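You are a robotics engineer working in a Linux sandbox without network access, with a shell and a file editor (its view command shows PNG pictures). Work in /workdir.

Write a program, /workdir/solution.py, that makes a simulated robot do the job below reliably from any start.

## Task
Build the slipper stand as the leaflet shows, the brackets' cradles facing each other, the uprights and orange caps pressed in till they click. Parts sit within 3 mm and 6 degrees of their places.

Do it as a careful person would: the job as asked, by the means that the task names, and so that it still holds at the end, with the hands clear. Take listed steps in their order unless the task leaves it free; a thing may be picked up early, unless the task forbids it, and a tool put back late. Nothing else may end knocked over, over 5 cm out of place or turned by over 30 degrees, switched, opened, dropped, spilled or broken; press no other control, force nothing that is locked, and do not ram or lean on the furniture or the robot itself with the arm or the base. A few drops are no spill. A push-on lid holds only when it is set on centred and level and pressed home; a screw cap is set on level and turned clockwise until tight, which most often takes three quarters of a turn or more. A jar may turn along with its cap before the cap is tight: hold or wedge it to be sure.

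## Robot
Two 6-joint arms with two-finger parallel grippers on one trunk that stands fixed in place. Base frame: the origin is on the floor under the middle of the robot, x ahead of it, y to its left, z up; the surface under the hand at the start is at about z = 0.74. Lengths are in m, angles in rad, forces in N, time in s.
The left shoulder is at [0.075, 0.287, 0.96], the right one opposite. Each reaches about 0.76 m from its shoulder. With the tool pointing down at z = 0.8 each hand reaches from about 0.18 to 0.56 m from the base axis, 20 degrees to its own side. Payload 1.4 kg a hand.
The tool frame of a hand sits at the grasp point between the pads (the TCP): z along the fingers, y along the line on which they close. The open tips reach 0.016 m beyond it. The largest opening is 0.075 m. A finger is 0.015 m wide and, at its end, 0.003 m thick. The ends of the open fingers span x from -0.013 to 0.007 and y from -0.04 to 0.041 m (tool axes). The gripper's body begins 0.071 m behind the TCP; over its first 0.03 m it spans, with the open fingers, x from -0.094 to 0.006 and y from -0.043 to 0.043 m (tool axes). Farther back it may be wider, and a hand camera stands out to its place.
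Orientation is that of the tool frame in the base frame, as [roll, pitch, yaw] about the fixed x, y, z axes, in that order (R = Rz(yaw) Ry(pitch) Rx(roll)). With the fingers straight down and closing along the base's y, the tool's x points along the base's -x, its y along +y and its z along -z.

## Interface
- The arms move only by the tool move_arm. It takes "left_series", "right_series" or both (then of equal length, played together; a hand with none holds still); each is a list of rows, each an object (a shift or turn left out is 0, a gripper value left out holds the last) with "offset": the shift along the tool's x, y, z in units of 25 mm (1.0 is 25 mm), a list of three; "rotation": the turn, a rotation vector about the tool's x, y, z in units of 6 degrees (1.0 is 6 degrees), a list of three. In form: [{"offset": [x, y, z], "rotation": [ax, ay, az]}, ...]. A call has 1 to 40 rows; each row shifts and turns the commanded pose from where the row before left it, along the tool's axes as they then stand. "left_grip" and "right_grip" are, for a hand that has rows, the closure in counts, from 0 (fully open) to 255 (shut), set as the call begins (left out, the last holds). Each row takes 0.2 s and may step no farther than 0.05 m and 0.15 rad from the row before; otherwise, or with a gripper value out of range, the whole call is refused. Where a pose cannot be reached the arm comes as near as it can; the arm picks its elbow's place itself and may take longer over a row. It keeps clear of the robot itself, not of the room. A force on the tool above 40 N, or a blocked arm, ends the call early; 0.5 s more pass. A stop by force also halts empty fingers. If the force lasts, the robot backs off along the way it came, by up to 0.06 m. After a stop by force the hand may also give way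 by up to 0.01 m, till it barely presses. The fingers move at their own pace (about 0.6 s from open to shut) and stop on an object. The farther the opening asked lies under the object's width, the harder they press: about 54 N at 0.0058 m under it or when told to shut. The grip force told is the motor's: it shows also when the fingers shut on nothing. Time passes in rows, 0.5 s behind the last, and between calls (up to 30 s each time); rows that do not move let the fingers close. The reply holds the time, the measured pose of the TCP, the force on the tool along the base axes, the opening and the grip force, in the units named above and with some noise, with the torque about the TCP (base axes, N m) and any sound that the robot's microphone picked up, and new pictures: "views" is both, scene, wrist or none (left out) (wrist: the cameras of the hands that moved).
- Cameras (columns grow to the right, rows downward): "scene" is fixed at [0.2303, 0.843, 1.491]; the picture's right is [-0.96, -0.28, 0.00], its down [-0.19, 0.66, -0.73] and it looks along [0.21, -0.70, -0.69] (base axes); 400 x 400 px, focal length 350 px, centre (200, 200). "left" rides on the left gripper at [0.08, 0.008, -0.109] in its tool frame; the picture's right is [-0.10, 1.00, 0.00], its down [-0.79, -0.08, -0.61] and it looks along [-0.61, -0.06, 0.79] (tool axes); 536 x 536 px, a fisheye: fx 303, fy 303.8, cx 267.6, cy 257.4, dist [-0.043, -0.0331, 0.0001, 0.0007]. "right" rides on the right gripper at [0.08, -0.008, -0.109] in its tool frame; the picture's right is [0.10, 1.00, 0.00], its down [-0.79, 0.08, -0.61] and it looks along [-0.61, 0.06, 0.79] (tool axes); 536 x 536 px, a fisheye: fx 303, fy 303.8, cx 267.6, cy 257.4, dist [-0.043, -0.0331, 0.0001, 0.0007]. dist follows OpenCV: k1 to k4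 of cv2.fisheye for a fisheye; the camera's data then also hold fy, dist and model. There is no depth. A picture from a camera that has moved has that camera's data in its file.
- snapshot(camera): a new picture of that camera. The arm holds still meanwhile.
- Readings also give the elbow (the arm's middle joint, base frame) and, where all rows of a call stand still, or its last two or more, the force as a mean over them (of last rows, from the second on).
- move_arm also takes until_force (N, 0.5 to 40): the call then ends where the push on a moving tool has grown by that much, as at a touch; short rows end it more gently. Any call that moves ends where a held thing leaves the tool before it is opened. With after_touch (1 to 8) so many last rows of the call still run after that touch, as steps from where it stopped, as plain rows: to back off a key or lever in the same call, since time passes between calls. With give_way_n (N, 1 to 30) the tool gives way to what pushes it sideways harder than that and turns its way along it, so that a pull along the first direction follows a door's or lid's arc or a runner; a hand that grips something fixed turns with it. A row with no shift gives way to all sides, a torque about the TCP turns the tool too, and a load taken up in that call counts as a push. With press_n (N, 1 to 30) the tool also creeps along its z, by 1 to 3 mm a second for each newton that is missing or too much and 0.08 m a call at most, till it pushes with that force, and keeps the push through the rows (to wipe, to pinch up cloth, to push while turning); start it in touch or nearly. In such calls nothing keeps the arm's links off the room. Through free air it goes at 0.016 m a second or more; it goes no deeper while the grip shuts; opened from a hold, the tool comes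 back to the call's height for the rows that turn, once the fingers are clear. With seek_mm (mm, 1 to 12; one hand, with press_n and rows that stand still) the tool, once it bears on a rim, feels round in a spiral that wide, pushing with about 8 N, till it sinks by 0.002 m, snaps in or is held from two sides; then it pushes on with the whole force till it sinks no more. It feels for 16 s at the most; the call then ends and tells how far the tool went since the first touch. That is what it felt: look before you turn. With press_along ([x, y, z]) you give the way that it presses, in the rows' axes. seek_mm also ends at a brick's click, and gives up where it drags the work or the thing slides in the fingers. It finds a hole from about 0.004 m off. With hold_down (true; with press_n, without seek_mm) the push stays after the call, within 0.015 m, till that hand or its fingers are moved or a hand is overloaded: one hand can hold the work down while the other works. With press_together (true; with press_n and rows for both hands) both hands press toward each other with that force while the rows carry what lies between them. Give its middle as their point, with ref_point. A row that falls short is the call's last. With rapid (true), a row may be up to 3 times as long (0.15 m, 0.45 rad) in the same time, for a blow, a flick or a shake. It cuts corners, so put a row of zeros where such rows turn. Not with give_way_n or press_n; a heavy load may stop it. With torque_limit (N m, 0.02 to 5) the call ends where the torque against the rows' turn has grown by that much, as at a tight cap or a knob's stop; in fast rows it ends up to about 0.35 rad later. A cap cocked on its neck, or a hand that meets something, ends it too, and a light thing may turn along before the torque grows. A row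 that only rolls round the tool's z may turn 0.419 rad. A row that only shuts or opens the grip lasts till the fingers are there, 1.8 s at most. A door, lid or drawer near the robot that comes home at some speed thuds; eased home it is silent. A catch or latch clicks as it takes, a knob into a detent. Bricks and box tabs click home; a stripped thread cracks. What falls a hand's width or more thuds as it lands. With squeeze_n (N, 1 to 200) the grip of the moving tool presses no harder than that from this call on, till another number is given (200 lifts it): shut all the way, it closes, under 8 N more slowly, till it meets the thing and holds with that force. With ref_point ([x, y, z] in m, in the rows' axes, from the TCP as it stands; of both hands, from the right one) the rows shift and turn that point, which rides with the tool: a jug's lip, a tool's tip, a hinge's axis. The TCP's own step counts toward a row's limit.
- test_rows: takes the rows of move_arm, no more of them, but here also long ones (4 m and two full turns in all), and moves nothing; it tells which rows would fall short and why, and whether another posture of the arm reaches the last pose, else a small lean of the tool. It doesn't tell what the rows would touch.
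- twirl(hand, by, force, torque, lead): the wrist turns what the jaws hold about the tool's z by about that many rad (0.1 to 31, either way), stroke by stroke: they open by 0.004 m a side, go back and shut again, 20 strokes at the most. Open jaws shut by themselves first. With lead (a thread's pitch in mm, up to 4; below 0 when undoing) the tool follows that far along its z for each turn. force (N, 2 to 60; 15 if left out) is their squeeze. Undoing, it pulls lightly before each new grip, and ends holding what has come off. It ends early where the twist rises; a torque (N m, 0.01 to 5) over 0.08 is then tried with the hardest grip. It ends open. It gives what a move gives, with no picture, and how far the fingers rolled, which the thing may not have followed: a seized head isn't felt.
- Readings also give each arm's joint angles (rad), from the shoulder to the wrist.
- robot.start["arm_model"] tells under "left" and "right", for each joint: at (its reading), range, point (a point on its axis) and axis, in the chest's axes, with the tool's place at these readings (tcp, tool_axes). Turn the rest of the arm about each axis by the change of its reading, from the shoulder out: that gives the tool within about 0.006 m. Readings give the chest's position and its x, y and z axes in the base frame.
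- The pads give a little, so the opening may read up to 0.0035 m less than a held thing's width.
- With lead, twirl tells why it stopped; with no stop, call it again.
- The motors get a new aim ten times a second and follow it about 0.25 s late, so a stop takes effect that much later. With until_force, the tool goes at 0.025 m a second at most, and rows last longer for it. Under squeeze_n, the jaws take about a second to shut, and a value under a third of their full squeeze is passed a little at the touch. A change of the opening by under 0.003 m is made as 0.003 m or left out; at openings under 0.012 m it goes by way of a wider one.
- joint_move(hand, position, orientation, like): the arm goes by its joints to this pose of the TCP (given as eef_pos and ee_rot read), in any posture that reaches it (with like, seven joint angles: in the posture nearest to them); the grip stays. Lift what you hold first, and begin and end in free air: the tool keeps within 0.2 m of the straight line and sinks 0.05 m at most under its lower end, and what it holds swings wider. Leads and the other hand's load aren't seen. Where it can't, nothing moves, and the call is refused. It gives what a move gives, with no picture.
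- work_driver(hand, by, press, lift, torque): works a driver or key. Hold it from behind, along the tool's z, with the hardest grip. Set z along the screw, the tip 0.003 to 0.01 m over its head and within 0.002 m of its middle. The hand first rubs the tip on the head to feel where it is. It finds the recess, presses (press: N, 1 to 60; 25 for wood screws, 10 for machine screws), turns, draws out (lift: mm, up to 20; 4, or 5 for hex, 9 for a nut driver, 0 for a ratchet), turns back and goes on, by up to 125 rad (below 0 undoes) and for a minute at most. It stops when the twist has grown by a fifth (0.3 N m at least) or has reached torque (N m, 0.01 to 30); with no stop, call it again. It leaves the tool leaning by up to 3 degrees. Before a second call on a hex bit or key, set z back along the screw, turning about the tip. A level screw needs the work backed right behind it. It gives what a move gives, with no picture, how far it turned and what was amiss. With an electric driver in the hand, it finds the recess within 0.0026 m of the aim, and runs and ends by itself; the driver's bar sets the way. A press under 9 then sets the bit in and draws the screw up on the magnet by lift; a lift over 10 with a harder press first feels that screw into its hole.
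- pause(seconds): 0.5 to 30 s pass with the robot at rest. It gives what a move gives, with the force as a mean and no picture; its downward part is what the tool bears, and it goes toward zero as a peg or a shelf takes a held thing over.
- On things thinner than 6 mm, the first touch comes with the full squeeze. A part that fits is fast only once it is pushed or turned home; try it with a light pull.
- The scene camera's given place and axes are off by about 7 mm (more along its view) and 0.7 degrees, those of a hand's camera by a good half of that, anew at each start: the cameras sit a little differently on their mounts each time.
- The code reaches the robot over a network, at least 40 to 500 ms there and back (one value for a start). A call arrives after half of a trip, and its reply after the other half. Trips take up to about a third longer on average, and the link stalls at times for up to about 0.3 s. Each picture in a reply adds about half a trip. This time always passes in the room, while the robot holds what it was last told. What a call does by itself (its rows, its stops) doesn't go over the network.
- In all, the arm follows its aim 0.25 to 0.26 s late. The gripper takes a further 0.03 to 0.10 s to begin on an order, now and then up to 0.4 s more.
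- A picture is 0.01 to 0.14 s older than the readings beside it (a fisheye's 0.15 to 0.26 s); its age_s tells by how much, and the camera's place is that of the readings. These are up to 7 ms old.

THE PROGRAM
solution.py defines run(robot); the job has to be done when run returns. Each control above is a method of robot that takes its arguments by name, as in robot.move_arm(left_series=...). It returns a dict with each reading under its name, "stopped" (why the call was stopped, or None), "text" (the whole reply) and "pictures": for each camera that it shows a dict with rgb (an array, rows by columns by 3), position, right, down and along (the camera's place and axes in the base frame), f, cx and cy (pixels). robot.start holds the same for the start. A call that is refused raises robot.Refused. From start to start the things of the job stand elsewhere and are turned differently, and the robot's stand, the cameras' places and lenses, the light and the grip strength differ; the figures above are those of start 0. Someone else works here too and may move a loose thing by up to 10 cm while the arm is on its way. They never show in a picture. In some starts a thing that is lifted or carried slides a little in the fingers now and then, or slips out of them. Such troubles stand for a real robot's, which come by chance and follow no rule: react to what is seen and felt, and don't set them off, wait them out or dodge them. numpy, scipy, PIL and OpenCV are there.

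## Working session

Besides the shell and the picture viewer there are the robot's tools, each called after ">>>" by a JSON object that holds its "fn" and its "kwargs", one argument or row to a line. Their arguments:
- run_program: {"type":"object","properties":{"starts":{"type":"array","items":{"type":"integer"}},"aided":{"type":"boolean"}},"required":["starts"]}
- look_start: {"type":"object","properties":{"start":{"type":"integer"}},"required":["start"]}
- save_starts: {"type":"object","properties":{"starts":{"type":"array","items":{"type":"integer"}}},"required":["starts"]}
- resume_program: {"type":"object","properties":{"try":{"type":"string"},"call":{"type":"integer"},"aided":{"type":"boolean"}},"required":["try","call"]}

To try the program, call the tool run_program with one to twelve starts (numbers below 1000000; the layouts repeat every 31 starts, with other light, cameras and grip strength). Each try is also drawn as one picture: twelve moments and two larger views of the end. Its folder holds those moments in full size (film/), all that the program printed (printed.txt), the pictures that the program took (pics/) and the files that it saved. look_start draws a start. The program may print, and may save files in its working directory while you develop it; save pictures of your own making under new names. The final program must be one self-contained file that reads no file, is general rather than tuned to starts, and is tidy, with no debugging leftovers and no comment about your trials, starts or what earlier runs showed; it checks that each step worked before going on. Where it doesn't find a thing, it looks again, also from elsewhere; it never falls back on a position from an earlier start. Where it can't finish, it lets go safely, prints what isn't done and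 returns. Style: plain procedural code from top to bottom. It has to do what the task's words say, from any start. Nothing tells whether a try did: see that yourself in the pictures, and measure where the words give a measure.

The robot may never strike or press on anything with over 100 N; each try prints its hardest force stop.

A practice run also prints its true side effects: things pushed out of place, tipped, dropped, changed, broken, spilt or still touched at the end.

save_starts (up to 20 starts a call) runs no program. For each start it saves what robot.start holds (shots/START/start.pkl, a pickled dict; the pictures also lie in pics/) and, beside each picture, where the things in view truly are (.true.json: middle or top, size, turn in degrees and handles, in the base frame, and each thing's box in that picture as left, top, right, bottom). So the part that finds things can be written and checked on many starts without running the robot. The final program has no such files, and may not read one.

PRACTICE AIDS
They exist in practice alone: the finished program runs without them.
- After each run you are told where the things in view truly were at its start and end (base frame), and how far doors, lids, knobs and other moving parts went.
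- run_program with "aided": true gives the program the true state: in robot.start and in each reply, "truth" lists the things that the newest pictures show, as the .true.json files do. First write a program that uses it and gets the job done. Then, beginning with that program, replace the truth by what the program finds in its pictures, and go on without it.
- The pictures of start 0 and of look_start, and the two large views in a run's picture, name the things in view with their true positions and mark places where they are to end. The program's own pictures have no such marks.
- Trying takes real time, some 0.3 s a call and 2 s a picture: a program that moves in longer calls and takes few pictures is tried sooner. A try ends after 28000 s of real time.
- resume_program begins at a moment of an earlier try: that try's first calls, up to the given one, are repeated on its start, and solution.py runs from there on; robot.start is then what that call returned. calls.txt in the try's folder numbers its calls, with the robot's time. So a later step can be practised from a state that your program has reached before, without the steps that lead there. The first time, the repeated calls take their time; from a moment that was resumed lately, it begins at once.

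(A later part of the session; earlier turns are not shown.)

```bash
cd /workdir && cat src/6_plan.py
```

```text
# ---------------------------------------------------------------- room to move

def beads(a, b, radius, spacing):
    """Balls (x, y, z, radius) along a line."""
    points = np.linspace(a, b, int(np.ceil(norm(np.subtract(b, a)) / spacing)) + 1)
    return np.c_[points, np.broadcast_to(radius, len(points))]


def finger_balls():
    rows = []
    for z in (0.013, 0.008, 0.002, -0.005, -0.013, -0.023, -0.034, -0.046, -0.058):
        x0, x1, inner, outer = (np.interp(-z, -FINGER[:, 0], column) for column in FINGER.T[1:])
        thick, thin = (outer - inner) / 2, (min(outer, 0.006) - inner) / 2
        row = beads((x1 - thick, inner + thick, z), (x0 + thin, inner + thin, z), 0, 0.005 + 0.7 * thick)
        row[:, 3] = np.linspace(thick, thin, len(row)) * 1.15
        rows.append(row)
    return np.vstack(rows + [beads((-0.082, 0.011, -0.068), (-0.005, 0.011, -0.068), 0.014, 0.016)])


FINGER_BALLS = finger_balls()
LINK_BALLS = {2: beads((-0.06, 0, 0.08), (-0.06, 0, 0.245), 0.046, 0.04),
              3: np.array([(-0.058, 0, 0.074, 0.046)]),
              6: np.vstack([np.c_[grid(np.linspace(-0.08, -0.008, 5), np.linspace(-0.034, 0.034, 5), [-0.082]),
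                                  np.full(25, 0.02)],
                            beads((-0.044, 0, -0.115), (-0.044, 0, -0.19), 0.036, 0.025),
                            beads((-0.005, 0, -0.122), (0.06, 0, -0.12), 0.012, 0.014), [(0.088, 0, -0.119, 0.026)]])}
PART_BALLS = {'tube': beads(-0.0685 * Z, 0.0685 * Z, 0.007, 0.01),
              'rod': beads(-0.147 * Z, 0.147 * Z, 0.0065, 0.012),
              'cap': np.array([(0, 0, 0, 0.012), (0, 0, -0.011, 0.005)]),
              'bracket': np.vstack([beads((-0.095, 0, z), (0.095, 0, z), 0.013, 0.016) for z in (0.01, 0.028)])}
ROOM = [box((-1, 1), (-1, 1), (-0.1, TABLE_TOP), 0), box((-0.05, 0.5), (0.45, 0.9), (TABLE_TOP, 0.09), 0)]
TRUNK = [box((-0.18, 0.178), (-0.44, 0.44), (0.83, 0.9), 0), cylinder(0.05, 0.9, 1.6, 0),
         cylinder(0.065, 0.9, 1.0, 0, pose((0.065, 0.3, 0))), cylinder(0.065, 0.9, 1.0, 0, pose((0.065, -0.3, 0)))]


def moved_balls(T, balls):
    centres = carry(T, balls[:, :3])
    return np.concatenate([centres, np.broadcast_to(balls[:, 3:], centres.shape[:-1] + (1,))], -1)


def hand_balls(opening):
    one = FINGER_BALLS + (0, opening / 2, 0, 0)
    return np.vstack([one, one * (1, -1, 1, 1), LINK_BALLS[6]])


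def arm_balls(arm, q, opening, load=None):
    """Balls that fill the forearm, the hand and what it holds."""
    F, hand = true_frames(arm, q), hand_balls(opening)
    if load is not None:
        hand = np.vstack([hand, moved_balls(load['hold'], PART_BALLS[load['kind']])])
    return np.concatenate([moved_balls(F[6], hand)] + [moved_balls(F[k], LINK_BALLS[k]) for k in (2, 3)], -2)


def obstacles(arm, but=None):
    """What is in an arm's way. A part that has gone out of sight may still be where it was."""
    parts = [(SHAPES[p['kind']], T) for p in PARTS for T in (p['pose'], p['ghost'])
             if T is not None and p['arm'] is None and p is not but]
    return [(BOARD[:1] + BOARD[2:] + ROOM, np.eye(4)), (TRUNK, base_of(arm))] + parts


def clearance(balls, bodies, horizon=0.02):
    """For each set of balls, its least gap to the bodies and a measure of how hemmed in it is."""
    flat = balls.reshape(-1, 4).astype(np.float32)
    low, high = (np.ascontiguousarray((flat[:, :3] + side * (flat[:, 3:] + horizon)).T) for side in (-1, 1))
    least, crowding = np.full(balls[..., 0, 0].size, horizon), np.zeros(balls[..., 0, 0].size)
    for shape, T in bodies:
        for s in (s for s in shape if s['stuff'] != HOLE):
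            corners = carry(T, s['corners']).astype(np.float32)
            a, b = corners.min(0), corners.max(0)
            near = np.flatnonzero((low[2] < b[2]) & (low[1] < b[1]) & (high[1] > a[1]))
            near = near[(low[0, near] < b[0]) & (high[0, near] > a[0]) & (high[2, near] > a[2])]
            if len(near):
                planes = (s['planes'] @ inv(T)).astype(np.float32)
                gap = np.full(len(least), horizon, np.float32)
                np.minimum.at(gap, near // balls.shape[-2],
                              (planes[:, :3] @ flat[near, :3].T + planes[:, 3:]).max(0) - flat[near, 3])
                least = np.minimum(least, gap)
                crowding += np.exp(-np.maximum(gap, 0) / 0.004) - np.exp(-horizon / 0.004)
    return least.reshape(balls.shape[:-2]), crowding.reshape(balls.shape[:-2])


def wrist_reach(q):
    """How far out from the base's axis the wrist is."""
    return np.sin(np.cumsum(q[..., 1:4], -1) - (0, 0.24, 0)) @ (0.264, 0.252, 0.074)


def strain(arm, q):
    """How awkward joint angles are; infinite out of range, with a straight elbow or the wrist over the base."""
    low, high = np.maximum(arm['limits'][:, 0], (-1.7, -0.9, 0.42, -9, -1.3, -9)), arm['limits'][:, 1]
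    room = np.minimum(q - low, np.minimum(high, (1.7, 9, 2.85, 9, 1.3, 9)) - q)
    cost = 2 * np.exp(-np.maximum(room, 0) / 0.12).sum(-1) + 0.4 * q[..., 4] ** 2 + 0.15 * q[..., 5] ** 2
    cost = cost + np.exp((0.08 - wrist_reach(q)) / 0.03) + 6 * np.exp((0.42 - q[..., 2]) / 0.15)
    return np.where((room.min(-1) > 0.07) & (wrist_reach(q) > 0.08), cost, np.inf)


def route(arm, goal, opening):
    """Rows of joint angles that lead to the goal with room to spare, or None."""
    start, bodies = arm['q'], obstacles(arm)
    lifts = np.array([(0, -1, 0, 0, 0, 0), (0, 0, -1, 1, 0, 0), (0, -1, 0.6, 0.4, 0, 0), (0, 0, 0, -1, 0, 0)])
    best = (-np.inf, None)
    for size in (0.08, 0.16, 0.25, 0.35, 0.45, 0.55, 0.65, 0.75):
        vias = np.array([start, goal]) + size * (RANDOM.random((14, 2, 4)) * (1, 1, 1, 0.5) @ lifts
                                                 + RANDOM.normal(0, 0.15, (14, 2, 6)))
        vias[::2] += RANDOM.uniform(0, 0.4, (7, 2, 1)) * np.array([goal - start, start - goal])
        vias = np.clip(vias, arm['limits'][:, 0] + 0.08, arm['limits'][:, 1] - 0.08)
        vias[..., 2] = np.maximum(vias[..., 2], 0.45)
        paths = []
        for corners in [[start, goal]] * (best[1] is None) + [[start, *via, goal] for via in vias]:
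            counts = (np.abs(np.diff(corners, axis=0)) * (12, 11, 10, 7, 6, 6)).sum(1) * 1.5
            paths.append(np.vstack([start, eased(corners, counts)]))
        paths.sort(key=len)
        balls = arm_balls(arm, np.vstack(paths), opening, arm['held'])
        cuts = np.cumsum([len(p) for p in paths])[:-1]
        for path, gap, tips in zip(paths, np.split(clearance(balls, bodies, 0.03)[0], cuts),
                                   np.split(balls[:, 0, :3], cuts)):
            wanted = np.min([gap[end] - 0.002 + 0.2 * norm(tips - tips[end], axis=1) for end in (0, -1)], 0)
            spare = (gap - np.minimum(wanted, 0.025)).min()
            reach = wrist_reach(path)
            if spare > best[0] and gap.min() > min(0.003, gap[0] - 0.001) and reach.min() > min(0.06, reach[0] - 0.005):
                best = (spare, np.vstack([path[2:-1:2], path[-1:]]))
            if best[0] >= 0:
                return best[1]
    return best[1]


def travel(arm, goal, opening=None):
    """Takes the tool to a pose, round whatever is in the way. The other arm gets out of the way first."""
    for other in ARMS.values():
        if other is not arm and not other['parked']:
            park(other)
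    path = route(arm, joints_for(arm, goal), max(arm['width'], opening or 0))
    return path is not None and follow(arm, path, opening)


def park(arm):
    side = 1 if arm['hand'] == 'left' else -1
    path = route(arm, np.array([side * 0.45, -0.3, 1.75, 1.2, 0, 0]), arm['width'])
    arm['parked'] = path is not None and follow(arm, path)


def aimed(yaw, pitch):
    """The tool's turn for fingers that point down, tilted forward by pitch, the camera on the near side."""
    return spin(Z, yaw) @ spin(Y, np.pi - pitch)


def viewpoint(arm, point, distance, variety, side):
    """The cost and pose of the tool with which its camera best sees a point, if it can from that side of it.
    The cost has a random share of up to variety."""
    turns, sight = aimed(*(grid(np.arange(-120, 121, 10), np.arange(-30, 61, 10)) * DEG).T), unit(Z - 0.25 * X)
    tools = pose(point) @ turns @ pose(-arm['mount'][:3, 3] - distance * sight)
    q = joints_for(arm, tools)
    cost = strain(arm, q) + 6 + (tools[:, :3, :3] @ sight) @ (6 * Z + 3.5 * side) + variety * RANDOM.random(len(q))
    cost[clearance(arm_balls(arm, q, arm['width'], arm['held']), obstacles(arm), 0.03)[0] < 0.02] = np.inf
    return cost.min(), tools[cost.argmin()]


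# ---------------------------------------------------------------- grasps

def round_grasps(places, depth, slants=np.arange(-180, 180, 10) * DEG):
    """Grasps of a round part by the place on its axis and the slant (first index) and the side (second)."""
    holds = grid(places, slants)
    return pose(holds[:, None, :1] * Z) @ aimed(np.arange(0, 360, 10) * DEG, holds[:, 1:]) @ pose(-depth * Z)


def bar_grasps(places, depth):
    """Grasps of a tube or a rod: deep in the fingers, or, where it lies on the ground, with their very tips."""
    slants = np.r_[-130:-40:10, 50:140:10] * DEG
    depths = TOE[2] - (0.004 - 0.006 * np.abs(np.cos(slants))) / np.abs(np.sin(slants))
    low = [round_grasps(places, d, [s]) for d, s in zip(depths, slants)]
    return np.concatenate([round_grasps(places, depth)] + low)


def cap_grasps():
    """Across the head, or from end to end."""
    ends = [pose(-0.004 * Z) @ spin(Z, np.arange(0, 360, 10) * DEG) @ spin(X, roll) @ pose(-depth * Z)
            for roll in (-np.pi / 2, np.pi / 2) for depth in (0.007, 0.011)]
    return np.concatenate([round_grasps([0.0035, -0.003], 0.01), ends])


def bracket_grasps():
    """Across the width or the height from any side, and, to roll it, by a cradle or a sleeve."""
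    x, slant, side = grid(np.linspace(-0.05, 0.05, 5), np.arange(-60, 61, 10) * DEG, (0, np.pi)).T
    grasps = [pose(np.outer(x, X) + place) @ spin(X, roll * DEG) @ aimed(side, slant) @ pose(-depth * Z)
              for place, roll, depth in (((0, -0.002, 0.014), 0, 0.005), ((0, -0.002, 0.008), 180, 0.005),
                                         ((0, 0, 0.0175), -90, 0.008), ((0, 0, 0.0175), 90, 0.008))]
    for xs, y, z in ((CRADLES[1:3], -0.0075, 0.029), ((-HALF_DEPTH, HALF_DEPTH), 0, 0.04)):
        x, slant, side = grid(xs, np.arange(-130, 131, 10) * DEG, (-np.pi / 2, np.pi / 2)).T
        grasps += [pose(np.outer(x, X) + (0, y, z)) @ aimed(side, slant) @ pose(-0.011 * Z)]
    return np.concatenate(grasps)[:, None]


GRASPS = {'tube': bar_grasps(np.linspace(-0.06, 0.06, 9), 0.003),
          'rod': bar_grasps(np.linspace(-0.1, -0.04, 4), 0.004),
          'cap': cap_grasps(),
          'bracket': bracket_grasps()}


def thickness(kind, hold):
    """A part's width between the fingers; hold is its pose in the tool's frame."""
    if kind == 'bracket':
        return hold[..., 1, :3] ** 2 @ (0.022, 0.0215, 0.027)
    return {'tube': 0.013, 'rod': 0.012, 'cap': 0.0236}[kind]


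def raised(T, height):
    return pose(height * Z) @ T


def backed(T, distance):
    """A tool pose drawn back, between straight up and along the fingers."""
    return pose(distance * unit(Z - T[..., :3, 2])) @ T


def grasp_costs(arm, part, seat, grasps):
    """For each way of holding it, the cost of the best grasp of the part in a seat, and that grasp.
    Where the arm has failed before, the costs are higher and the choice varies."""
    kind, T = part['kind'], seat_pose(seat)
    tools, cost = T @ grasps, np.full(grasps.shape[:2], np.inf)
    tip = carry(inv(grasps[:, 0]), [TIPS[kind]])
    in_sight = unit(carry(inv(arm['mount']), tip))[..., 2] > np.cos((47 if seat['depth'] else 75) * DEG)
    good = in_sight & (tools[..., 2, 2] < 0.2)
    if kind == 'bracket' and seat['depth']:
        good &= np.abs(grasps[..., 2, 1]) + np.abs(grasps[..., 0, 1]) < 0.5
    if good.any():
        up = tools[good][:, 2, :3]
        cost[good] = (1.5 * (1 + up[:, 2]) ** 2 + 2 * np.exp(4 * up @ arm['mount'][:3, 2])
                      + strain(arm, joints_for(arm, tools[good])))
    if kind in ('tube', 'rod'):
        cost += 2 * (norm(grasps[..., :2, 3], axis=-1) > 0.006)
    if kind == 'rod' and seat['depth']:
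        cost += 6 * tools[..., 2, 1] ** 2
    failures = sum(norm(place - T[:3, 3]) < 0.012 for place in arm['failures'])
    cost += 12 * norm(tip, axis=-1) + failures * RANDOM.uniform(3, 7, cost.shape)
    opening = np.min(thickness(kind, inv(grasps))) + 0.016
    bodies = obstacles(arm, part) + [(SHAPES[kind], T)]
    for way, weight in ((raised(tools, 0.04), 0), (backed(tools, 0.05), 1), (tools, 2),
                        (backed(tools, 0.022), 1)):
        good = np.isfinite(cost)
        if good.any():
            q = joints_for(arm, way[good])
            cost[good] += 0.2 * strain(arm, q)
            if weight:
                gap, crowding = clearance(arm_balls(arm, q, opening), bodies)
                cost[good] += np.where(gap > 0.0012, weight * crowding, np.inf)
    return cost.min(1), grasps[np.arange(len(grasps)), cost.argmin(1)]


# ---------------------------------------------------------------- seats

# An upside-down bracket is set down at this slant, from which it falls on its back.
TOPPLING = pose(0.0375 * Z, -135 * DEG * X)
SHOVE = 0.045
SPOTS = RANDOM.uniform((-0.15, -0.42, -np.pi), (0.1, 0.2, np.pi), (3, 3000, 3))


def new_seat(T, depth=0, rides=False):
    """A place for a part, which goes in by depth from above. One that rides is given in the bottom's frame."""
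    return dict(pose=T, depth=depth, rides=rides, final=False)


def seat_pose(seat):
    return PARTS[0]['pose'] @ seat['pose'] if seat['rides'] else seat['pose']


def final_seats(kind):
    """The places of a kind of part in the stand, in the order of work: left before right, far before near."""
    corners = grid([HALF_WIDTH, -HALF_WIDTH], [HALF_DEPTH, -HALF_DEPTH])[:, ::-1]
    places = {'tube': [pose((x, y, SOCKET_TOP - DEPTHS['tube'] + 0.075)) for x, y in corners],
              'bracket': [pose((0, -HALF_WIDTH, BRACKET_Z), np.pi * Z), pose((0, HALF_WIDTH, BRACKET_Z))],
              'rod': [pose((x, 0, BRACKET_Z + 0.0213), X * np.pi / 2) for x in CRADLES],
              'cap': [pose((x, y, BRACKET_Z + 0.0452)) for x, y in corners]}
    return [new_seat(T, DEPTHS[kind], True) for T in places[kind]]


def sits_in(part, seat, height):
    """Whether a part is in a seat, with both its ends less than height above their places."""
    if part['pose'] is None or part['arm'] is not None:
        return False
    ends, places = (carry(T, ENDS[part['kind']]) for T in (part['pose'], seat_pose(seat)))
    ways = [ends, ends[::-1]] if part['kind'] == 'rod' else [ends]
    return any((np.abs(way - places) < (0.008, 0.008, height)).all() for way in ways)


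def is_in_the_way(part, seat):
    balls = moved_balls(part['pose'], PART_BALLS[part['kind']])
    return clearance(balls[None], [(SHAPES[part['kind']], seat_pose(seat))])[0][0] < 0.012


def half_way_seats(part):
    """Free seats in which a part can be left, to be taken anew or by the other hand."""
    kind = part['kind']
    seats = [] if kind == 'rod' else final_seats(kind)
    if kind == 'bracket':
        seats += [new_seat(s['pose'] @ spin(Z, np.pi), s['depth'], True) for s in seats]
    others = [p['pose'][:3, 3] for p in PARTS if p is not part and p['pose'] is not None]
    seats = [s for s in seats if norm(others - seat_pose(s)[:3, 3], axis=1).min() > 0.02]
    as_it_lies = max(RESTS[kind], key=lambda rest: rest[2, :3] @ place_of(part)[2, :3])
    rests = {'tube': [], 'rod': [], 'bracket': RESTS[kind][:1], 'cap': RESTS[kind][:2]}[kind]
    if kind != 'tube' or as_it_lies[2, 2] < 0.5:
        rests = rests + [as_it_lies]
    if kind == 'bracket' and as_it_lies[2, 2] < -0.5:
        rests = [TOPPLING, as_it_lies]
    for rest, spots in zip(rests, SPOTS):
        places = pose(spots * (1, 1, 0), spots * Z) @ rest
        balls = moved_balls(places, PART_BALLS[kind])
        bodies = obstacles(ARMS['left'], part)[1:] + [(BOARD[2:], np.eye(4))]
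        gap = clearance(np.concatenate([balls, balls + (0, 0, 0.02, 0)], 1), bodies)[0]
        free = (np.abs(balls[..., :2]) < (0.16, 0.43)).all((1, 2)) & (gap > (0.018 if kind == 'cap' else 0.01))
        for stop in part['stops']:
            free &= norm(places[:, :3, 3] - stop, axis=1) > 0.005
        seats += [new_seat(T) for T in places[free][:40 if kind == 'cap' else 70]]
    return seats


def next_move(part, goal, half_way):
    """The first of the moves that take a part to its goal most easily, straight or by the half-way seats."""
    turns = [np.eye(4), spin(X, np.pi)] if part['kind'] == 'rod' else [np.eye(4)]
    seats = [new_seat(part['pose'] @ turn) for turn in turns]
    seats += [dict(goal, pose=goal['pose'] @ turn, final=True) for turn in turns] + half_way
    table = [[grasp_costs(arm, part, seat, GRASPS[part['kind']]) for arm in ARMS.values()] for seat in seats]
    costs = np.array([[cost for cost, _ in row] for row in table], np.float32).reshape(len(seats), -1)
    steps = np.array([(row + costs).min(1) for row in costs]) + [5 + 100 * seat['depth'] for seat in seats]
    rest = np.array([0 if seat['final'] else 20 if seat['pose'][2, 2] == TOPPLING[2, 2] else np.inf for seat in seats])
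    for _ in range(4):
        rest[2 * len(turns):] = np.minimum(rest, (steps + rest).min(1))[2 * len(turns):]
    total = (steps + rest)[:len(turns)]
    a, b = np.unravel_index(total.argmin(), total.shape)
    hand, hold = divmod((costs[a] + costs[b]).argmin(), len(GRASPS[part['kind']]))
    grasp, there = table[a][hand][1][hold], table[b][hand][1][hold]
    return dict(cost=total.min(), part=part, arm=list(ARMS.values())[hand], grasp=turns[a] @ grasp,
                seat=dict(seats[b], pose=seats[b]['pose'] @ there @ inv(turns[a] @ grasp)))


def suited(arm, seat):
    """The cost of setting the held part into a seat, and the seat turned to suit the hand."""
    part = arm['held']
    turns = spin(Z, np.arange(0, 1 if part['kind'] == 'bracket' else 360, 5) * DEG)
    cost, grasp = grasp_costs(arm, part, seat, (turns @ inv(part['hold']))[None])
    return cost[0], dict(seat, pose=seat['pose'] @ grasp[0] @ part['hold'])


def best_move(parts, goal):
    """The next move towards filling a seat with one of the parts; its cost is infinite if there is none."""
    moves = sorted((next_move(part, goal, []) for part in parts), key=lambda move: move['cost'])
    best = moves[0]
    for move in sorted(moves, key=lambda move: -move['part']['pose'][2, 2]):
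        if best['cost'] > (22 if move is moves[0] else 30):
            best = min(best, next_move(move['part'], goal, half_way_seats(move['part'])), key=lambda m: m['cost'])
    return best


def best_shove(part):
    """The cost, the arm, the tool's first pose and the way of the shove that takes a part farthest into the open."""
    balls, bodies = moved_balls(part['pose'], PART_BALLS[part['kind']]), obstacles(ARMS['left'], part)
    yaw, pitch, heading = RANDOM.uniform((-2.1, -0.4, -np.pi), (2.1, 1.4, np.pi), (5000, 3)).T
    ways, met = spin(Z, heading)[:, :3, 0], RANDOM.choice(balls[balls[:, 2] < balls[:, 2].min() + 0.008], len(yaw))
    tools = pose(met[:, :3] - ways * (met[:, 3:] + 0.011) - 0.15 * met[:, 3:] * Z) @ aimed(yaw, pitch) @ pose(-TOE)
    costs = np.tile(2 * pitch ** 2 + RANDOM.random(len(yaw)), (len(ARMS), 1))
    for share in (0.2, 0.4, 0.7):
        moved = balls + np.pad(share * SHOVE * ways, ((0, 0), (0, 1)))[:, None]
        costs += 10 * (clearance(moved * (1, 1, 1, 0.6), bodies)[0] < 0)
    costs += 6 * clearance(moved + (0, 0, 0.004, 0.004), bodies)[1]
    out = (np.abs(moved[..., :2].mean(1)) / (0.18, 0.52)).max(1)
    costs += np.where(out < 1, 8 * out ** 2, np.inf)
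    for arm, cost in zip(ARMS.values(), costs):
        for way, but in ((tools, None), (raised(tools, 0.04), None), (pose(SHOVE / 2 * ways) @ tools, part),
                         (pose(SHOVE * ways) @ tools, part)):
            q = joints_for(arm, way)
            cost += strain(arm, q) / 2
            good = np.isfinite(cost)
            cost[good] += np.where(clearance(arm_balls(arm, q[good], 0), obstacles(arm, but))[0] > 0.0015, 0, np.inf)
    hand, best = np.unravel_index(costs.argmin(), costs.shape)
    return costs.min(), list(ARMS.values())[hand], tools[best], SHOVE * ways[best]
```

```bash
cd /workdir && cat src/5_look.py && cat dev/world.py dev/lg.py dev/st.py dev/log.py dev/y1.py
```

```text
# ---------------------------------------------------------------- looking

def scene_picture(reply):
    """The scene camera's view, and its likeness picture without the arms."""
    view = new_view(reply['pictures']['scene'])
    hidden = np.zeros(view['rgb'].shape[:2], np.uint8)
    for arm in ARMS.values():
        F = frames(arm, arm['q'])
        line = [F[1][:3, 3], F[2][:3, 3], F[3][:3, 3], F[4][:3, 3], F[6][:3, 3] - 0.03 * F[6][:3, 2]]
        for point in carry(inv(view['camera']), np.vstack([np.linspace(a, b, 8) for a, b in zip(line, line[1:])])):
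            if point[2] > 0.1:
                radius = int(0.065 * view['focal'][0] / point[2])
                cv2.circle(hidden, project(view, point).astype(int).tolist(), radius, 1, -1)
    return view, likeness(view, hidden > 0)


def find_board(view, image):
    """The board's pose in the base frame, from the scene camera, and how well it agrees with the picture."""
    best = np.array([0.45, 0.06, 0])
    for step, counts, blur in ((0.02, (9, 12, 3), 3), (0.005, (4, 4, 4), 1.5)):
        eye = carry(inv(pose((best[0], best[1], 0.752), Z * best[2])), [view['camera'][:3, 3]])[0]
        ways = unit(grid(np.arange(-0.2, 0.22, 0.018), np.arange(-0.48, 0.5, 0.018), [0]) - eye)
        depth, stuff, _ = cast([(BOARD, np.eye(4)), (SHAPES['bottom'], pose(STAND_X * X))], eye, ways)
        tries = best + grid(*(np.arange(-n, n + 1) for n in counts)) * (step, step, 3 * step)
        boards = pose(tries * (1, 1, 0) + 0.752 * Z, tries * Z)
        pixels = project(view, carry(inv(view['camera']) @ boards, eye + np.minimum(depth, 1.5)[:, None] * ways))
        scores = agreement(cv2.GaussianBlur(image, (0, 0), blur), pixels, stuff)
        best = tries[scores.argmax()]
    return boards[scores.argmax()], scores.max()


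def new_part(kind, T=None):
    """A part has a pose (None while it is lost) or an arm that holds it. What stands on the bottom rides with it.
    A fresh part has been made sure of; a firm one sits in a holder and serves as a landmark."""
    PARTS.append(dict(kind=kind, number=len(PARTS) + 1, pose=T, arm=None, hold=None, taken=None, rides=kind == 'bottom',
                      done=kind == 'bottom', fresh=T is not None, firm=T is not None, clicked=False, doubted=False,
                      seen=(0, 0), last=np.array([0, -0.33, 0]), ghost=None, searches=0, losses=0, presses=0, stops=[]))


def place_of(part):
    return part['pose'] if part['arm'] is None else tool_of(part['arm']) @ part['hold']


def hand_bodies(arm):
    T = tool_of(arm)
    return [(FINGERS[side], T @ pose(Y * side * arm['width'] / 2)) for side in (-1, 1)] + [(PALM, T)]


def known_bodies():
    """The board and the parts by their numbers; lost ones have no shape."""
    return [(BOARD, np.eye(4))] + [([], np.eye(4)) if p['pose'] is None else (SHAPES[p['kind']], place_of(p))
                                   for p in PARTS]


def measure_mount(arm, view):
    """Learns from the outlines of the fingers how the camera sits on the hand."""
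    def mount(errors):
        return twist(errors[..., 12:18])

    view['camera'], doubt = camera_of(arm, arm['q']), doubt_of(arm, mount, arm['doubt'])
    reaches = (20, 14, 10, 6, 4, 3) if doubt[2, 2] > 0.002 ** 2 else (6, 4, 3)
    twists, after, _, found = fit([view], hand_bodies(arm), [0, 1], [([0, 1, 2], view['camera'], doubt)], reaches)
    if found.sum() > 60:
        learn(arm, mount, untwist(inv(twist(twists[0]))), doubt, after)
        arm['mount_checks'] += 1


def rough_match(view, bodies, own, pivot, doubt):
    """The twist of the bodies about a pivot with which the picture's dark and wooden areas agree best."""
    pixels = grid(np.arange(4, 536, 7.), np.arange(4, 536, 7.))
    ways, camera = rays(view, pixels), view['camera']
    hidden = (cast(own, camera[:3, 3], ways @ camera[:3, :3].T)[1] > 0) | ~in_picture(view, pixels)
    hidden = cv2.dilate(hidden.reshape(76, 76).T.astype(np.uint8), np.ones((3, 3), np.uint8))
    image = likeness(view, cv2.resize(hidden, view['rgb'].shape[1::-1], interpolation=cv2.INTER_NEAREST) > 0)
    best, scatter = np.zeros(6), doubt
    for blur in (6, 4, 2.5, 1.5):
        eye, blurred = inv(shifted(pivot, best)) @ camera, cv2.GaussianBlur(image, (0, 0), blur)
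        ways = rays(view, RANDOM.uniform(0, 536, (2500, 2))) @ eye[:3, :3].T
        depth, stuff, _ = cast(bodies, eye[:3, 3], ways)
        points, stuff = carry(inv(pivot), eye[:3, 3] + depth[:, None] * ways)[stuff > 0], stuff[stuff > 0]
        for _ in range(3):
            tries = RANDOM.multivariate_normal(best, scatter, 120)
            scores = agreement(blurred, project(view, carry(inv(camera) @ pivot @ twist(tries), points)), stuff)
            elite = tries[np.argsort(scores - 0.001 * (tries @ inv(doubt) * tries).sum(1))[-20:]]
            best, scatter = elite.mean(0), 0.3 * scatter + 1.1 * np.cov(elite.T)
    return best


def leeway(part):
    """The pivot and the covariance of the small moves that a part may have made. A held one may sag."""
    if part['arm'] is not None:
        tool = tool_of(part['arm'])
        lever, down = norm((place_of(part) - tool)[:2, 3]), tool[2, :3] * (1, 0, 1)
        doubt = spread((0.5, 0.8, 0.5), (0.6, 0.25 + 12 * lever + (part['kind'] == 'bracket'), 0.6))
        return tool, doubt + np.pad(np.outer(down, down), (0, 3)) * 0.0015 ** 2
    T = part['pose']
    if part['kind'] == 'bottom':
        return T, spread((0.5, 0.5, 0.01), (0.003, 0.003, 0.15))
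    if part['kind'] == 'tube' and T[2, 2] > 0.9:
        return pose(T[:3, 3] - 0.065 * T[:3, 2]), spread((0.6, 0.6, 0.6 if part['firm'] else 3), (0.7, 0.7, 0.01))
    if part['kind'] == 'rod' and (part['rides'] or part['firm']):
        return pose(T[:3, 3]), spread((1, 1, 0.3), (0.1, 0.1, 0.3))
    if part['kind'] == 'bracket' and part['rides']:
        return T, spread((0.7, 0.7, 3), (0.5, 1.5, 0.3))
    return pose(T[:3, 3]), spread(1.5, 1) if part['rides'] else spread((3, 3, 0.5), (0.5, 0.5, 2))


def tried(part, T, pivot, doubt, views, reaches):
    """Fits a part to the views from a pose. Returns a score, the pose, and the outline points expected and found."""
    bodies, number = known_bodies(), part['number']
    bodies[number] = SHAPES[part['kind']], T
    twists, _, count, found = fit(views, bodies, [number], [([number], pivot, doubt)], reaches)
    T = shifted(pivot, twists[0]) @ T
    corners = carry(T, np.vstack([s['corners'] for s in SHAPES[part['kind']]]))
    sunk = -clearance(np.pad(corners, ((0, 0), (0, 1)))[None], [(BOARD[:1] + ROOM[:1], np.eye(4))])[0][0]
    return found[number] - (0.55 + 100 * max(sunk - 0.002, 0)) * count[number], T, (count[number], found[number])


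def is_missing(part):
    count, found = part['seen']
    return count > 12 and found < 0.5 * count


def stand_seen():
    """How many outline points of the stand, as far as it is built, were last expected and found."""
    return np.sum([p['seen'] for p in PARTS if p['rides'] and p['firm']], 0)


def locate(arm, view, watched=()):
    """Finds where the camera truly is, and with it the stand, the watched parts and what the hand holds.

    Till the picture agrees well with what is known, it searches ever wider."""
    def camera(errors):
        return camera_of(arm, arm['q'], errors)

    if arm['held'] is not None:
        arm['held']['hold'] = arm['held']['taken']
    view['camera'], view['hand'], bodies = camera(arm['errors']), hand_bodies(arm), known_bodies()
    world = [0] + [p['number'] for p in PARTS if p['arm'] is None]
    known = [0] + [p['number'] for p in PARTS if p['firm']]
    watched = [p for p in PARTS if p['arm'] is arm or any(p is w for w in watched) and p['pose'] is not None]
    groups = [([p['number'] for p in PARTS if p['rides']], *leeway(PARTS[0]))]
    groups += [([p['number']], *leeway(p)) for p in watched]
    use = sorted(set(known + [p['number'] for p in watched]))
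    new, best = not arm['located'], (0,)
    for scale, enough in ((1, 0.9), (3, 0.78), (4, 0.72), (5, 0.7), (10, 0))[2 * new:]:
        widened = arm['doubt'] + (scale - 1) ** 2 / 250 * FIRST_DOUBT * (np.arange(24) < 12)
        doubt, rough = doubt_of(arm, camera, widened), np.zeros(6)
        if scale > 3:
            own = [b for k, b in enumerate(bodies) if k not in world] + view['hand']
            rough = rough_match(view, [bodies[k] for k in world], own, view['camera'], doubt)
        turn = shifted(view['camera'], rough)
        moved = [(s, turn @ T if k in world else T) for k, (s, T) in enumerate(bodies)]
        pivots = [(members, turn @ pivot if members[0] in world else pivot, c * (scale ** 2 if members[0] == 1 else 1))
                  for members, pivot, c in groups]
        twists, after, count, found = fit([view], moved, use, [(world, view['camera'], doubt)] + pivots,
                                          (16, 12, 9, 7, 5, 3, 2.5)[0 if scale in (3, 5) else 3:])
        share = found[known].sum() / max(count[known].sum(), 80)
        if share > best[0] + 0.01 * scale:
            best = share, widened, twist(twists[0]) @ twist(rough), doubt, after, twists[1:], count, found
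        if best[0] > enough:
            break
    if best[0] < (0.68 if new else 0.55):
        return False
    _, arm['doubt'], move, doubt, after, twists, count, found = best
    learn(arm, camera, untwist(inv(move)), doubt, after)
    view['camera'], view['hand'], arm['located'] = camera(arm['errors']), hand_bodies(arm), True
    for (members, pivot, _), six in list(zip(groups, twists))[::-1]:
        for part in (PARTS[k - 1] for k in members):
            part['seen'] = count[part['number']], found[part['number']]
            if found[members].sum() > 0.45 * count[members].sum():
                key, move = ('pose', shifted(pivot, six)) if part['arm'] is None else ('hold', twist(six))
                part[key] = move @ part[key]
    return True


def follow_slip(part, view):
    """A held part that isn't seen well where it was taken may have slid or swung in the fingers."""
    count, found = part['seen']
    if found < 0.75 * count:
        tool, doubt = leeway(part)
        doubt, T = 4 * doubt + spread((1.5, 0.1, 1.5), (0.5, 2, 0.5)), tool @ part['taken']
        score, T, seen = max((tried(part, pose(-drop * Z) @ T, tool, doubt, [view], reaches) for drop in (0, 0.005)
                              for reaches in ((10, 7, 5, 3, 2.5), (24, 17, 12, 8, 5, 3, 2.5))), key=first)
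        if score > max(found - 0.45 * count + 2, 0.1 * seen[0]):
            part.update(hold=inv(tool) @ T, taken=inv(tool) @ T, seen=seen)


def follow_stand(arm, view, watched):
    """A stand that isn't seen where it was may have been pushed; says whether the view found it elsewhere."""
    riders, bodies, start = [p for p in PARTS if p['rides']], known_bodies(), PARTS[0]['pose']
    numbers, places = [p['number'] for p in riders], [p['pose'] for p in riders]
    own = view['hand'] + [bodies[p['number']] for p in PARTS if p['arm'] is arm]
    ground = [box((-0.17, 0.17), (-0.23, 0.23), (TABLE_TOP, 0), WOOD)]
    for distance in (15, 30, 50, 50):
        doubt = spread((distance, distance, 0.01), (0.003, 0.003, distance / 5))
        rough = shifted(start, rough_match(view, [bodies[k] for k in numbers] + [(ground, start)], own, start, doubt))
        moved = [(s, rough @ T if k in numbers else T) for k, (s, T) in enumerate(bodies)]
        twists, _, count, found = fit([view], moved, numbers, [(numbers, rough @ start, doubt / 25)],
                                      (16, 12, 9, 7, 5, 3))
        if found.sum() > max(0.55 * count.sum(), 30):
            for part, T in zip(riders, places):
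                part['pose'] = shifted(rough @ start, twists[0]) @ rough @ T
            if locate(arm, view, watched) and stand_seen()[1] > max(0.68 * stand_seen()[0], 40):
                return True
    for part, T in zip(riders, places):
        part['pose'] = T
    return False


def look(arm, *watched):
    view = new_view(arm['robot'].snapshot(camera=arm['hand'])['pictures'][arm['hand']])
    arm['doubt'] = arm['doubt'] + np.diag(np.pad(BACKLASH, (18, 0)) ** 2 / 4)
    if arm['held'] is None and arm['mount_checks'] < 3 and arm['width'] < 0.04:
        measure_mount(arm, view)
    view['sure'] = locate(arm, view, watched)
    view['stand'] = view['sure'] and stand_seen()[1] > 0.5 * (stand_seen()[0] - 20)
    if arm['located'] and not view['stand'] and follow_stand(arm, view, watched):
        view.update(sure=True, stand=True)
    if view['sure'] and arm['held'] is not None:
        follow_slip(arm['held'], view)
    return view
import sys; sys.path.insert(0,'/workdir/dev')
from util import *
def true_pose(t,b):
    c=np.array(t['centre'])-b; yaw=t['yaw']*DEG; tilt=t['tilt']*DEG
    if 'bracket' in t['name']:
        if t['tilt']>60:
            R=spin(Z,(t['yaw']+90)*DEG)@spin(X,np.pi/2) if t['yaw']<0 else spin(Z,(t['yaw']-90)*DEG)@spin(X,-np.pi/2)
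        else: R=spin(Z,yaw+np.pi/2)@spin(Y,-tilt*np.sign(yaw)*(t['tilt']>3))
        return pose(c)@R@pose(-0.02025*Z)
    if 'cap' in t['name']: return pose(c)@spin(Z,yaw)@spin(Y,tilt)@pose(0.00375*Z)
def world(s):
    st=pickle.load(open(f'/workdir/shots/{s}/start.pkl','rb')); R=types.SimpleNamespace(start=st)
    ARMS.clear(); PARTS.clear(); b,L=truth(s)
    for h in ('left','right'): ARMS[h]=new_arm(R,h); ARMS[h]['board']=pose(b)
    new_part('bottom',pose(STAND_X*X))
    for x,y in HOLDERS: new_part('tube',pose((x,y,0.075)))
    for y in FORKS: new_part('rod',pose((0,y,0.016),Y*np.pi/2))
    for k in ('bracket','cap'):
        for t in L:
            if k in t['name']: new_part(k,true_pose(t,b))
    return b
# lg.py RUN [from [to]] [grep regex]: condensed log
import sys,glob,re
run=glob.glob(f'/workdir/runs/{sys.argv[1]}')[0]
a=int(sys.argv[2]) if len(sys.argv)>2 else 0; b=int(sys.argv[3]) if len(sys.argv)>3 else 9999
pat=sys.argv[4] if len(sys.argv)>4 else '.'
out=[]
for l in open(run+'/log.txt'):
    m=re.match(r'\[(\d+) (\d+)s\] (.*)',l)
    if not m: out.append(l.rstrip()); continue
    n=int(m[1]); t=m[3]
    if not a<=n<=b or not re.search(pat,t) or 'CHECKPOINT' in t: continue
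    t=re.sub(r'\s+',' ',t).replace('[ ','[').replace(' ]',']').replace('-0. ','0 ').replace('-0.]','0]').replace('. ',' ').replace('.]',']').strip()
    t=t.replace('[0 0 0 0 0 0]','').replace(' True','').replace('look right','R').replace('look left','L')
    if t.startswith('truth'): t=re.sub(r'@\[.*?\]','',t); out[-1:]=[(out[-1] if out else '')+' '+t[6:].replace('| stand ERR','S')]; continue
    if t.startswith('push') and out and ' push' in out[-1]: out[-1]+=' | '+re.sub(r'moved \[(\S+ \S+ \S+).*',r'\1',t[5:]); continue
    if t.startswith('push'): t=re.sub(r'moved \[(\S+ \S+ \S+).*',r'\1',t)
    out.append(f'{n} {t}'[:260])
print('\n'.join(out))
# st.py RUN checkpoint|look:N  -> dev/_state.py ; prints call number
import sys,pickle,glob,base64,zlib
run=glob.glob(f'/workdir/runs/{sys.argv[1]}')[0]
D=pickle.load(open(run+'/dbg.pkl','rb')); key=sys.argv[2]
if key.startswith('look:'):
    n,_,s,_=[l for l in D['looks'] if l[0]==int(key[5:])][0]
else: n,s=D['checks'][key]
open('/workdir/dev/_state.py','w').write('\nimport base64,zlib\nSTATE=zlib.decompress(base64.b64decode(%r))\nDBG["n"]=%d\nDBG["board"]=np.array(%r)\n'%(base64.b64encode(zlib.compress(s)),n,list(map(float,D.get('board',[0,0,0])))))
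print(run.split('/')[-1],'call',n)
def true_offset(part):
    """estimated minus true centre, mm"""
    if 'board' not in DBG or part['pose'] is None: return ''
    kind = part['kind']; c = carry(place_of(part), [{'bracket': (0, -0.0006, 0.02025), 'cap': (0, 0, -0.00375), 'bottom': (0, 0, 0.023)}.get(kind, (0, 0, 0))])[0]
    L = [t for t in DBG.get('truth', []) if kind in t['name']]
    if not L: return '(unseen)'
    t = min(L, key=lambda t: norm(np.array(t['centre']) - DBG['board'] - c))
    return 'ERR%s@%s y%s t%s' % (mm(c + DBG['board'] - t['centre']), mm(np.array(t['centre']) - DBG['board']).round().astype(int), t['yaw'], t['tilt'])
def name(p): return '%s%d' % (p['kind'], p['number'])
@wrap('look')
def _look(old, arm, *watched):
    v = old(arm, *watched)
    ps = [p for p in PARTS if p['arm'] is arm or any(p is w for w in watched)]
    if ps and 'board' in DBG: say('   truth', *[name(p) + ' ' + true_offset(p) for p in ps], '| stand', true_offset(PARTS[0])[:19])
    return v
@wrap('settle')
def _settle(old, arm, goal, point, slack, *k):
    n = DBG['n']; m = mm(miss_of(arm, goal, point)); r = old(arm, goal, point, slack, *k)
    say('  settle', m, '->', mm(miss_of(arm, goal, point)), 'n', DBG['n'] - n, r); return r
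@wrap('lower')
def _lower(old, arm, goal, tip, slack, depth):
    DBG['trace'] = (goal, tip, []); r = old(arm, goal, tip, slack, depth)
    say('  lower', ' '.join(DBG.pop('trace')[2]), 'end', mm(miss_of(arm, goal, tip)), 'F', arm['force']); return r
@wrap('nudge')
def _nudge(old, arm, miss, point, slack):
    r = old(arm, miss, point, slack)
    if 'trace' in DBG: DBG['trace'][2].append('(%.1f %.1f %.1f)' % tuple(mm(miss_of(arm, *DBG['trace'][:2]))[:3]))
    return r
@wrap('push')
def _push(old, arm, force, point):
    T = tool_of(arm); r = old(arm, force, point); say('  push', str(force) + '!' * (not r), 'moved', -mm(miss_of(arm, T, point)), 'F', arm['force'], 'w', arm['width']); return r
@wrap('travel')
def _travel(old, arm, goal, opening=None):
    t = DBG['t']; r = old(arm, goal, opening)
    say('  travel', arm['hand'], r, '%.0fs' % (DBG['t'] - t), 'miss', mm(miss_of(arm, goal, np.zeros(3)))[:3], 'q', (arm['q'] / DEG).round().astype(int), 'w', arm['width']); return r
@wrap('best_move')
def _best_move(old, parts, goal):
    t = time.process_time(); m = old(parts, goal)
    say('PLAN', name(m['part']), m['arm']['hand'], 'cost %.1f' % m['cost'], 'grasp', six(m['grasp']).round().astype(int), 'to', six(seat_pose(m['seat'])).round().astype(int), 'final' * m['seat']['final'], 'cpu %.0f' % (time.process_time() - t))
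    return m
@wrap('make_move')
def _make_move(old, move):
    checkpoint('move%d' % len(DBG['checks'])); old(move); say('MOVED', name(move['part']), 'clicked' * move['part']['clicked'], 'fresh' * move['part']['fresh']); dump()
    late()
for _f in ('pick', 'put', 'press', 'search', 'press_home'):
    def _g(old, *a, _f=_f, **k):
        r = old(*a, **k); say(_f.upper(), r, *(['w', a[0]['width']] if _f == 'pick' else [])); return r
    wrap(_f)(_g)
@wrap('lose')
def _lose(old, part):
    old(part); say('LOST', name(part))
@wrap('pick_out')
def _pick_out(old, views):
    lost = [p for p in PARTS if p['pose'] is None]; t = time.process_time(); old(views)
    say('PICK_OUT', len(views), 'cpu %.0f' % (time.process_time() - t), *['%s %s;' % (name(p), None if p['pose'] is None else six_(p['pose'])) for p in lost])
@wrap('inspect')
def _inspect(old, part):
    old(part); say('INSPECT', name(part), str(DEBUG[-1][:3]).replace('np.float64', ''), true_offset(part))
def begin(robot):
    robot = Proxy(robot)
    if 'STATE' in globals(): restore_state(STATE, robot); return robot
    if 'truth' in robot.start:
        DBG['truth'] = robot.start['truth']
        rod = min((t for t in DBG['truth'] if 'rod' in t['name']), key=lambda t: t['centre'][1])
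        DBG['board'] = np.array(rod['centre']) - (0, 0.221, 0.016)
    get_bearings(robot)
    return robot
@wrap('survey')
def _survey(old, kind):
    DBG['sv'] = []; r = old(kind); say('SURVEY', kind, r, *DBG.pop('sv')); return r
@wrap('tried')
def _tried(old, part, *a):
    r = old(part, *a)
    if 'sv' in DBG: DBG['sv'].append('%s %d/%d' % (name(part), r[2][1], r[2][0]))
    return r
@wrap('feel')
def _feel(old, part, view, rise):
    T = place_of(part); old(part, view, rise); say('  feel', mm(place_of(part)[:3, 3] - T[:3, 3]), true_offset(part))
@wrap('lay_down')
def _lay_down(old, arm, seat):
    old(arm, seat); p = arm['held']; say('  laid', mm(miss_of(arm, seat_pose(seat) @ inv(p['hold']), carry(p['hold'], [TIPS['rod']])[0])), 'F', arm['force'])
def late():
    if DBG['t'] > DBG.get('limit', 9999): raise Exception('too long')
@wrap('view_of')
def _view_of(old, *a):
    late(); return old(*a)
@wrap('resync')
def _resync(old, arm):
    say('RESYNC', arm['hand'], ((arm['aim'] - arm['q']) * 1000).round()); old(arm)
@wrap('best_shove')
def _best_shove(old, part):
    r = old(part); say('SHOVE', name(part), r[1]['hand'], 'cost %.1f' % r[0], six(r[2]).round(), mm(r[3])); return r
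@wrap('take_reply')
def _take_reply(old, arm, reply):
    old(arm, reply); arm['force'] = np.array(reply[arm['hand'] + '_ft_force'])
LIMITS = dict(tube=700, bracket=600, rod=600, cap=800)
@wrap('fit_all')
def _fit_all(old, kind):
    checkpoint(kind + ('' if kind not in DBG['checks'] else '_again')); DBG['limit'] = (DBG['t'] or 0) + LIMITS[kind]; DBG['kind'] = kind
    return old(kind)
@wrap('get_bearings')
def _get_bearings(old, robot):
    if 'STATE' in globals(): DBG['t'] = robot.start.get('time_s', 0); return restore_state(STATE, robot)
    if 'truth' in robot.start:
        DBG['truth'] = robot.start['truth']
        rod = min((t for t in DBG['truth'] if 'rod' in t['name']), key=lambda t: t['centre'][1])
        DBG['board'] = np.array(rod['centre']) - (0, 0.221, 0.016)
    old(robot)
@wrap('run')
def _run(old, robot):
    try: old(Proxy(robot))
    except Exception as e: say(traceback.format_exc() if str(e) != 'too long' else 'TOO LONG'); print(traceback.format_exc()[-300:] if str(e) != 'too long' else 'too long at ' + DBG['kind'])
    dump()
_final = run
def run(robot): return _final(robot)
```

```bash
cd /workdir && python dev/lg.py 022_start1003 480 600 | cut -c1-220 | head -70; cat src/2_shapes.py | sed -n 1,122p | grep -n "TOE\|FINGER" 
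```

```text
483 lower (-0.9 -0.2 -13.4) (0.2 -0.3 -11.3) (0.2 -0.5 -5.5) (0.6 -0.9 -2.2) (0.5 -0.8 -2.1) (0.3 -1.2 -1.9) end [0.3 -1.2 -1.9 0.8 -2.6 -1.7] F [-8.1 -0.2 11.3]
484 push 5 0.7 -0.9 0.2 | 9 0.4 -0.5 0.3
485 PRESS False
486 push 13 -1.4 0.1 -3.3 | 16 -0.6 0.7 -0.8 | 19 -1.4 -1 -1.7
489 TEXT move_arm heard: snap
489 push 22 -0.3 -0.2 -0.7
489 PRESS
490 push 0 2.1 2 3.9
490 PUT
491 push 0 0.1 0 -0.4
494 L 0.95 jump [0.7 -0.2 1.6] stand [0 0.1 0] | cap13 18/20 [0 0.2 0.1 0 0 0]
494 MOVED cap13 clicked fresh
494 PLAN cap12 right cost 12.3 grasp [-7 -4 10 -34 126 16] to [122 -148 201 0 0 0] final cpu 0
496 travel right 11s miss [-0.4 -1.7 0.1] q [11 29 102 43 -19 -67] w 0.0304
497 R 0.75 jump [-0.3 0.3 -0.5] stand [0 0 0]
498 travel right 9s miss [0.6 1 -2.8] q [-2 43 79 58 10 79] w 0.0304
499 R 0.77 jump [-0.1 0.8 -0.4] stand [0 0 0]
499 INSPECT cap12 [([-13, -411, 16, 0, 0, 10, 0, 10, 0], 27.1)]
499 PLAN cap12 right cost 12.3 grasp [-7 -4 10 -34 126 16] to [122 -148 201 0 0 0] final cpu 0
501 travel right 10s miss [-0.3 1.3 2.4] q [-3 16 141 -20 -24 -22] w 0.0395
502 R 0.80 jump [-0.3 0.3 -0.2] stand [-0.1 0 0] | cap12 28/34 [-0.5 -0.5 0 0 0 0]
504 R 0.76 jump [-0.7 -0.3 -0.9] stand [0 -0.1 0] | cap12 28/35 [-0.7 -0.3 -0.1 0 0 0]
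505 settle [0.6 -1 -2 0.2 -0.2 -0.2] -> [0.6 -1 -2 0.2 -0.2 -0.2] n 0 None
507 settle [2.8 0.3 -7.4 0.2 -0.2 -0.2] -> [-0.5 0.1 -1 0.1 0.5 -0.1] n 2 None
509 R 0.81 jump [-0.1 -0.1 -0.4] stand [0 -0.1 0] | cap12 25/36 [3 -0.6 0.4 0 0 0]
510 PICK w 0.0217
511 R 0.80 jump [-0.4 -0.4 0.5] stand [0.2 -0.8 -0.1] | cap12 20/30 [-0.3 0 -0.3 0 0 0]
512 travel right 9s miss [0.1 -1.8 -1.8] q [30 45 51 35 0 1] w 0.0217
513 R 0.91 jump [0 -0.5 -3.2] stand [0 0.1 0] | cap12 23/36 [0 0.1 0 0 0 0]
515 R 0.92 jump [0.2 -0.1 -0.3] stand [0 0 0] | cap12 25/32 
517 settle [-0.9 -1.7 2.6 0.2 -0.2 -0.3] -> [0.4 -0.2 3 0.3 -0.3 0] n 2 None
525 lower (1.2 0.4 -13.2) (0.7 1.4 -12.1) (-0.6 -0.1 -13.6) (-0.6 -0.2 -13.4) (-0.4 -0.4 -11.7) (-0.5 -0.5 -9.1) (-0.6 -0.5 -9.1) (-0.7 -0.7 -8.9) end [-0.7 -0.7 -8.9 0.7 -0.2 0.1] F [-4.8 -1.8 2.1]
526 push 5 -1.6 -1.4 -6.4 | 9 -0.7 0.5 -0.2
527 PRESS False
528 push 13 -0.9 -0.7 -0.7 | 16 -0.9 0.5 -0.3 | 19 -0.8 -1.1 -2.6 | 22! moved  F [-1.9 -1.5 18.3] w 0.0217
530 PRESS False
531 push 0 3.7 1.2 2.5
532 R 0.96 jump [0.2 0 -0.2] stand [0 0.1 0] | cap12 10/21 [-0.1 0 -0.1 0 0 0]
532 PUT
533 push 0 0.1 -0.4 0.1
536 R 0.88 jump [0.1 -0.1 -0.4] stand [0 0.1 0] | cap12 23/29 [0.3 0.1 0.8 0 0 0]
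536 MOVED cap12 fresh
536 PRESS_HOME None
538 travel left 17s miss [-0.9 1.6 2.5] q [-27 47 42 47 9 11] w 0.0296
539 L 0.92 jump [-0.6 1 -3.2] stand [0.4 -0.2 0]
541 travel right 16s miss [2.3 -2.3 0.2] q [25 35 69 21 -21 -13] w 0.0296
542 R 0.96 jump [0.5 -0.6 -0.8] stand [-0.2 0 0]
542 INSPECT cap12 [([122, -149, 202, 0, 0, 10, 0, 10, 0], 21.1)]
542 PRESS_HOME None
543 travel right 3s miss [0.4 -1.7 -0.9] q [30 41 51 40 -8 -6] w 0.0296
544 R 0.91 jump [-0.1 -0.1 -1.6] stand [0 0.1 0]
546 travel left 17s miss [3.6 0.3 5.3] q [-23 39 62 27 23 18] w 0.0296
547 L 0.86 jump [-0.2 0.6 -1.8] stand [0 0 0]
547 INSPECT cap12 [([122, -149, 202, 0, 0, 10, 0, 10, 0], 15.1)]
547 PRESS_HOME None
550 travel right 18s miss [1 -0.7 -0.9] q [28 43 55 28 -28 -17] w 0.0296
551 R 0.93 jump [0.3 -0.5 -1.8] stand [-0.2 0 0]
555 travel left 19s miss [1.5 0.5 2.1] q [-25 47 49 35 29 22] w 0.0296
556 L 0.91 jump [-0.2 0.3 -2.6] stand [0.1 0 0]
556 INSPECT cap12 [([122, -149, 202, 0, 0, 10, 0, 10, 0], 25.8)]
556 PRESS_HOME None
557 travel left 4s miss [-5.5 -3 7.2] q [-23 35 71 20 14 12] w 0.0296
558 L 0.90 jump [0.2 -0.6 1.3] stand [-0.1 0.2 0]
560 travel right 16s miss [0.3 0.8 1.4] q [28 39 55 39 -10 -7] w 0.0296
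561 R 0.94 jump [-0.2 0 -1.2] stand [0 0 0]
561 INSPECT cap12 [([122, -149, 202, 0, 0, 10, 0, 10, 0], 13.8)]
561 PRESS_HOME None
562 travel right 3s miss [-4.2 0.5 -12.9] q [22 41 57 28 -32 -20] w 0.0296
563 R 0.96 jump [0.1 0 -0.7] stand [-0.2 0 0]
565 travel left 18s miss [0.6 1 0.1] q [-25 46 43 48 18 20] w 0.0296
90:FINGER = np.array([(0.0143, -0.0057, 0.0065, 0, 0.0027), (-0.012, -0.0285, 0.0064, 0.0007, 0.0075),
92:TOE = np.array([0.0055, 0, 0.0143])
97:             for z, x0, x1, inner, outer in FINGER]
102:FINGERS = {side: finger_shape(side) for side in (-1, 1)}
```

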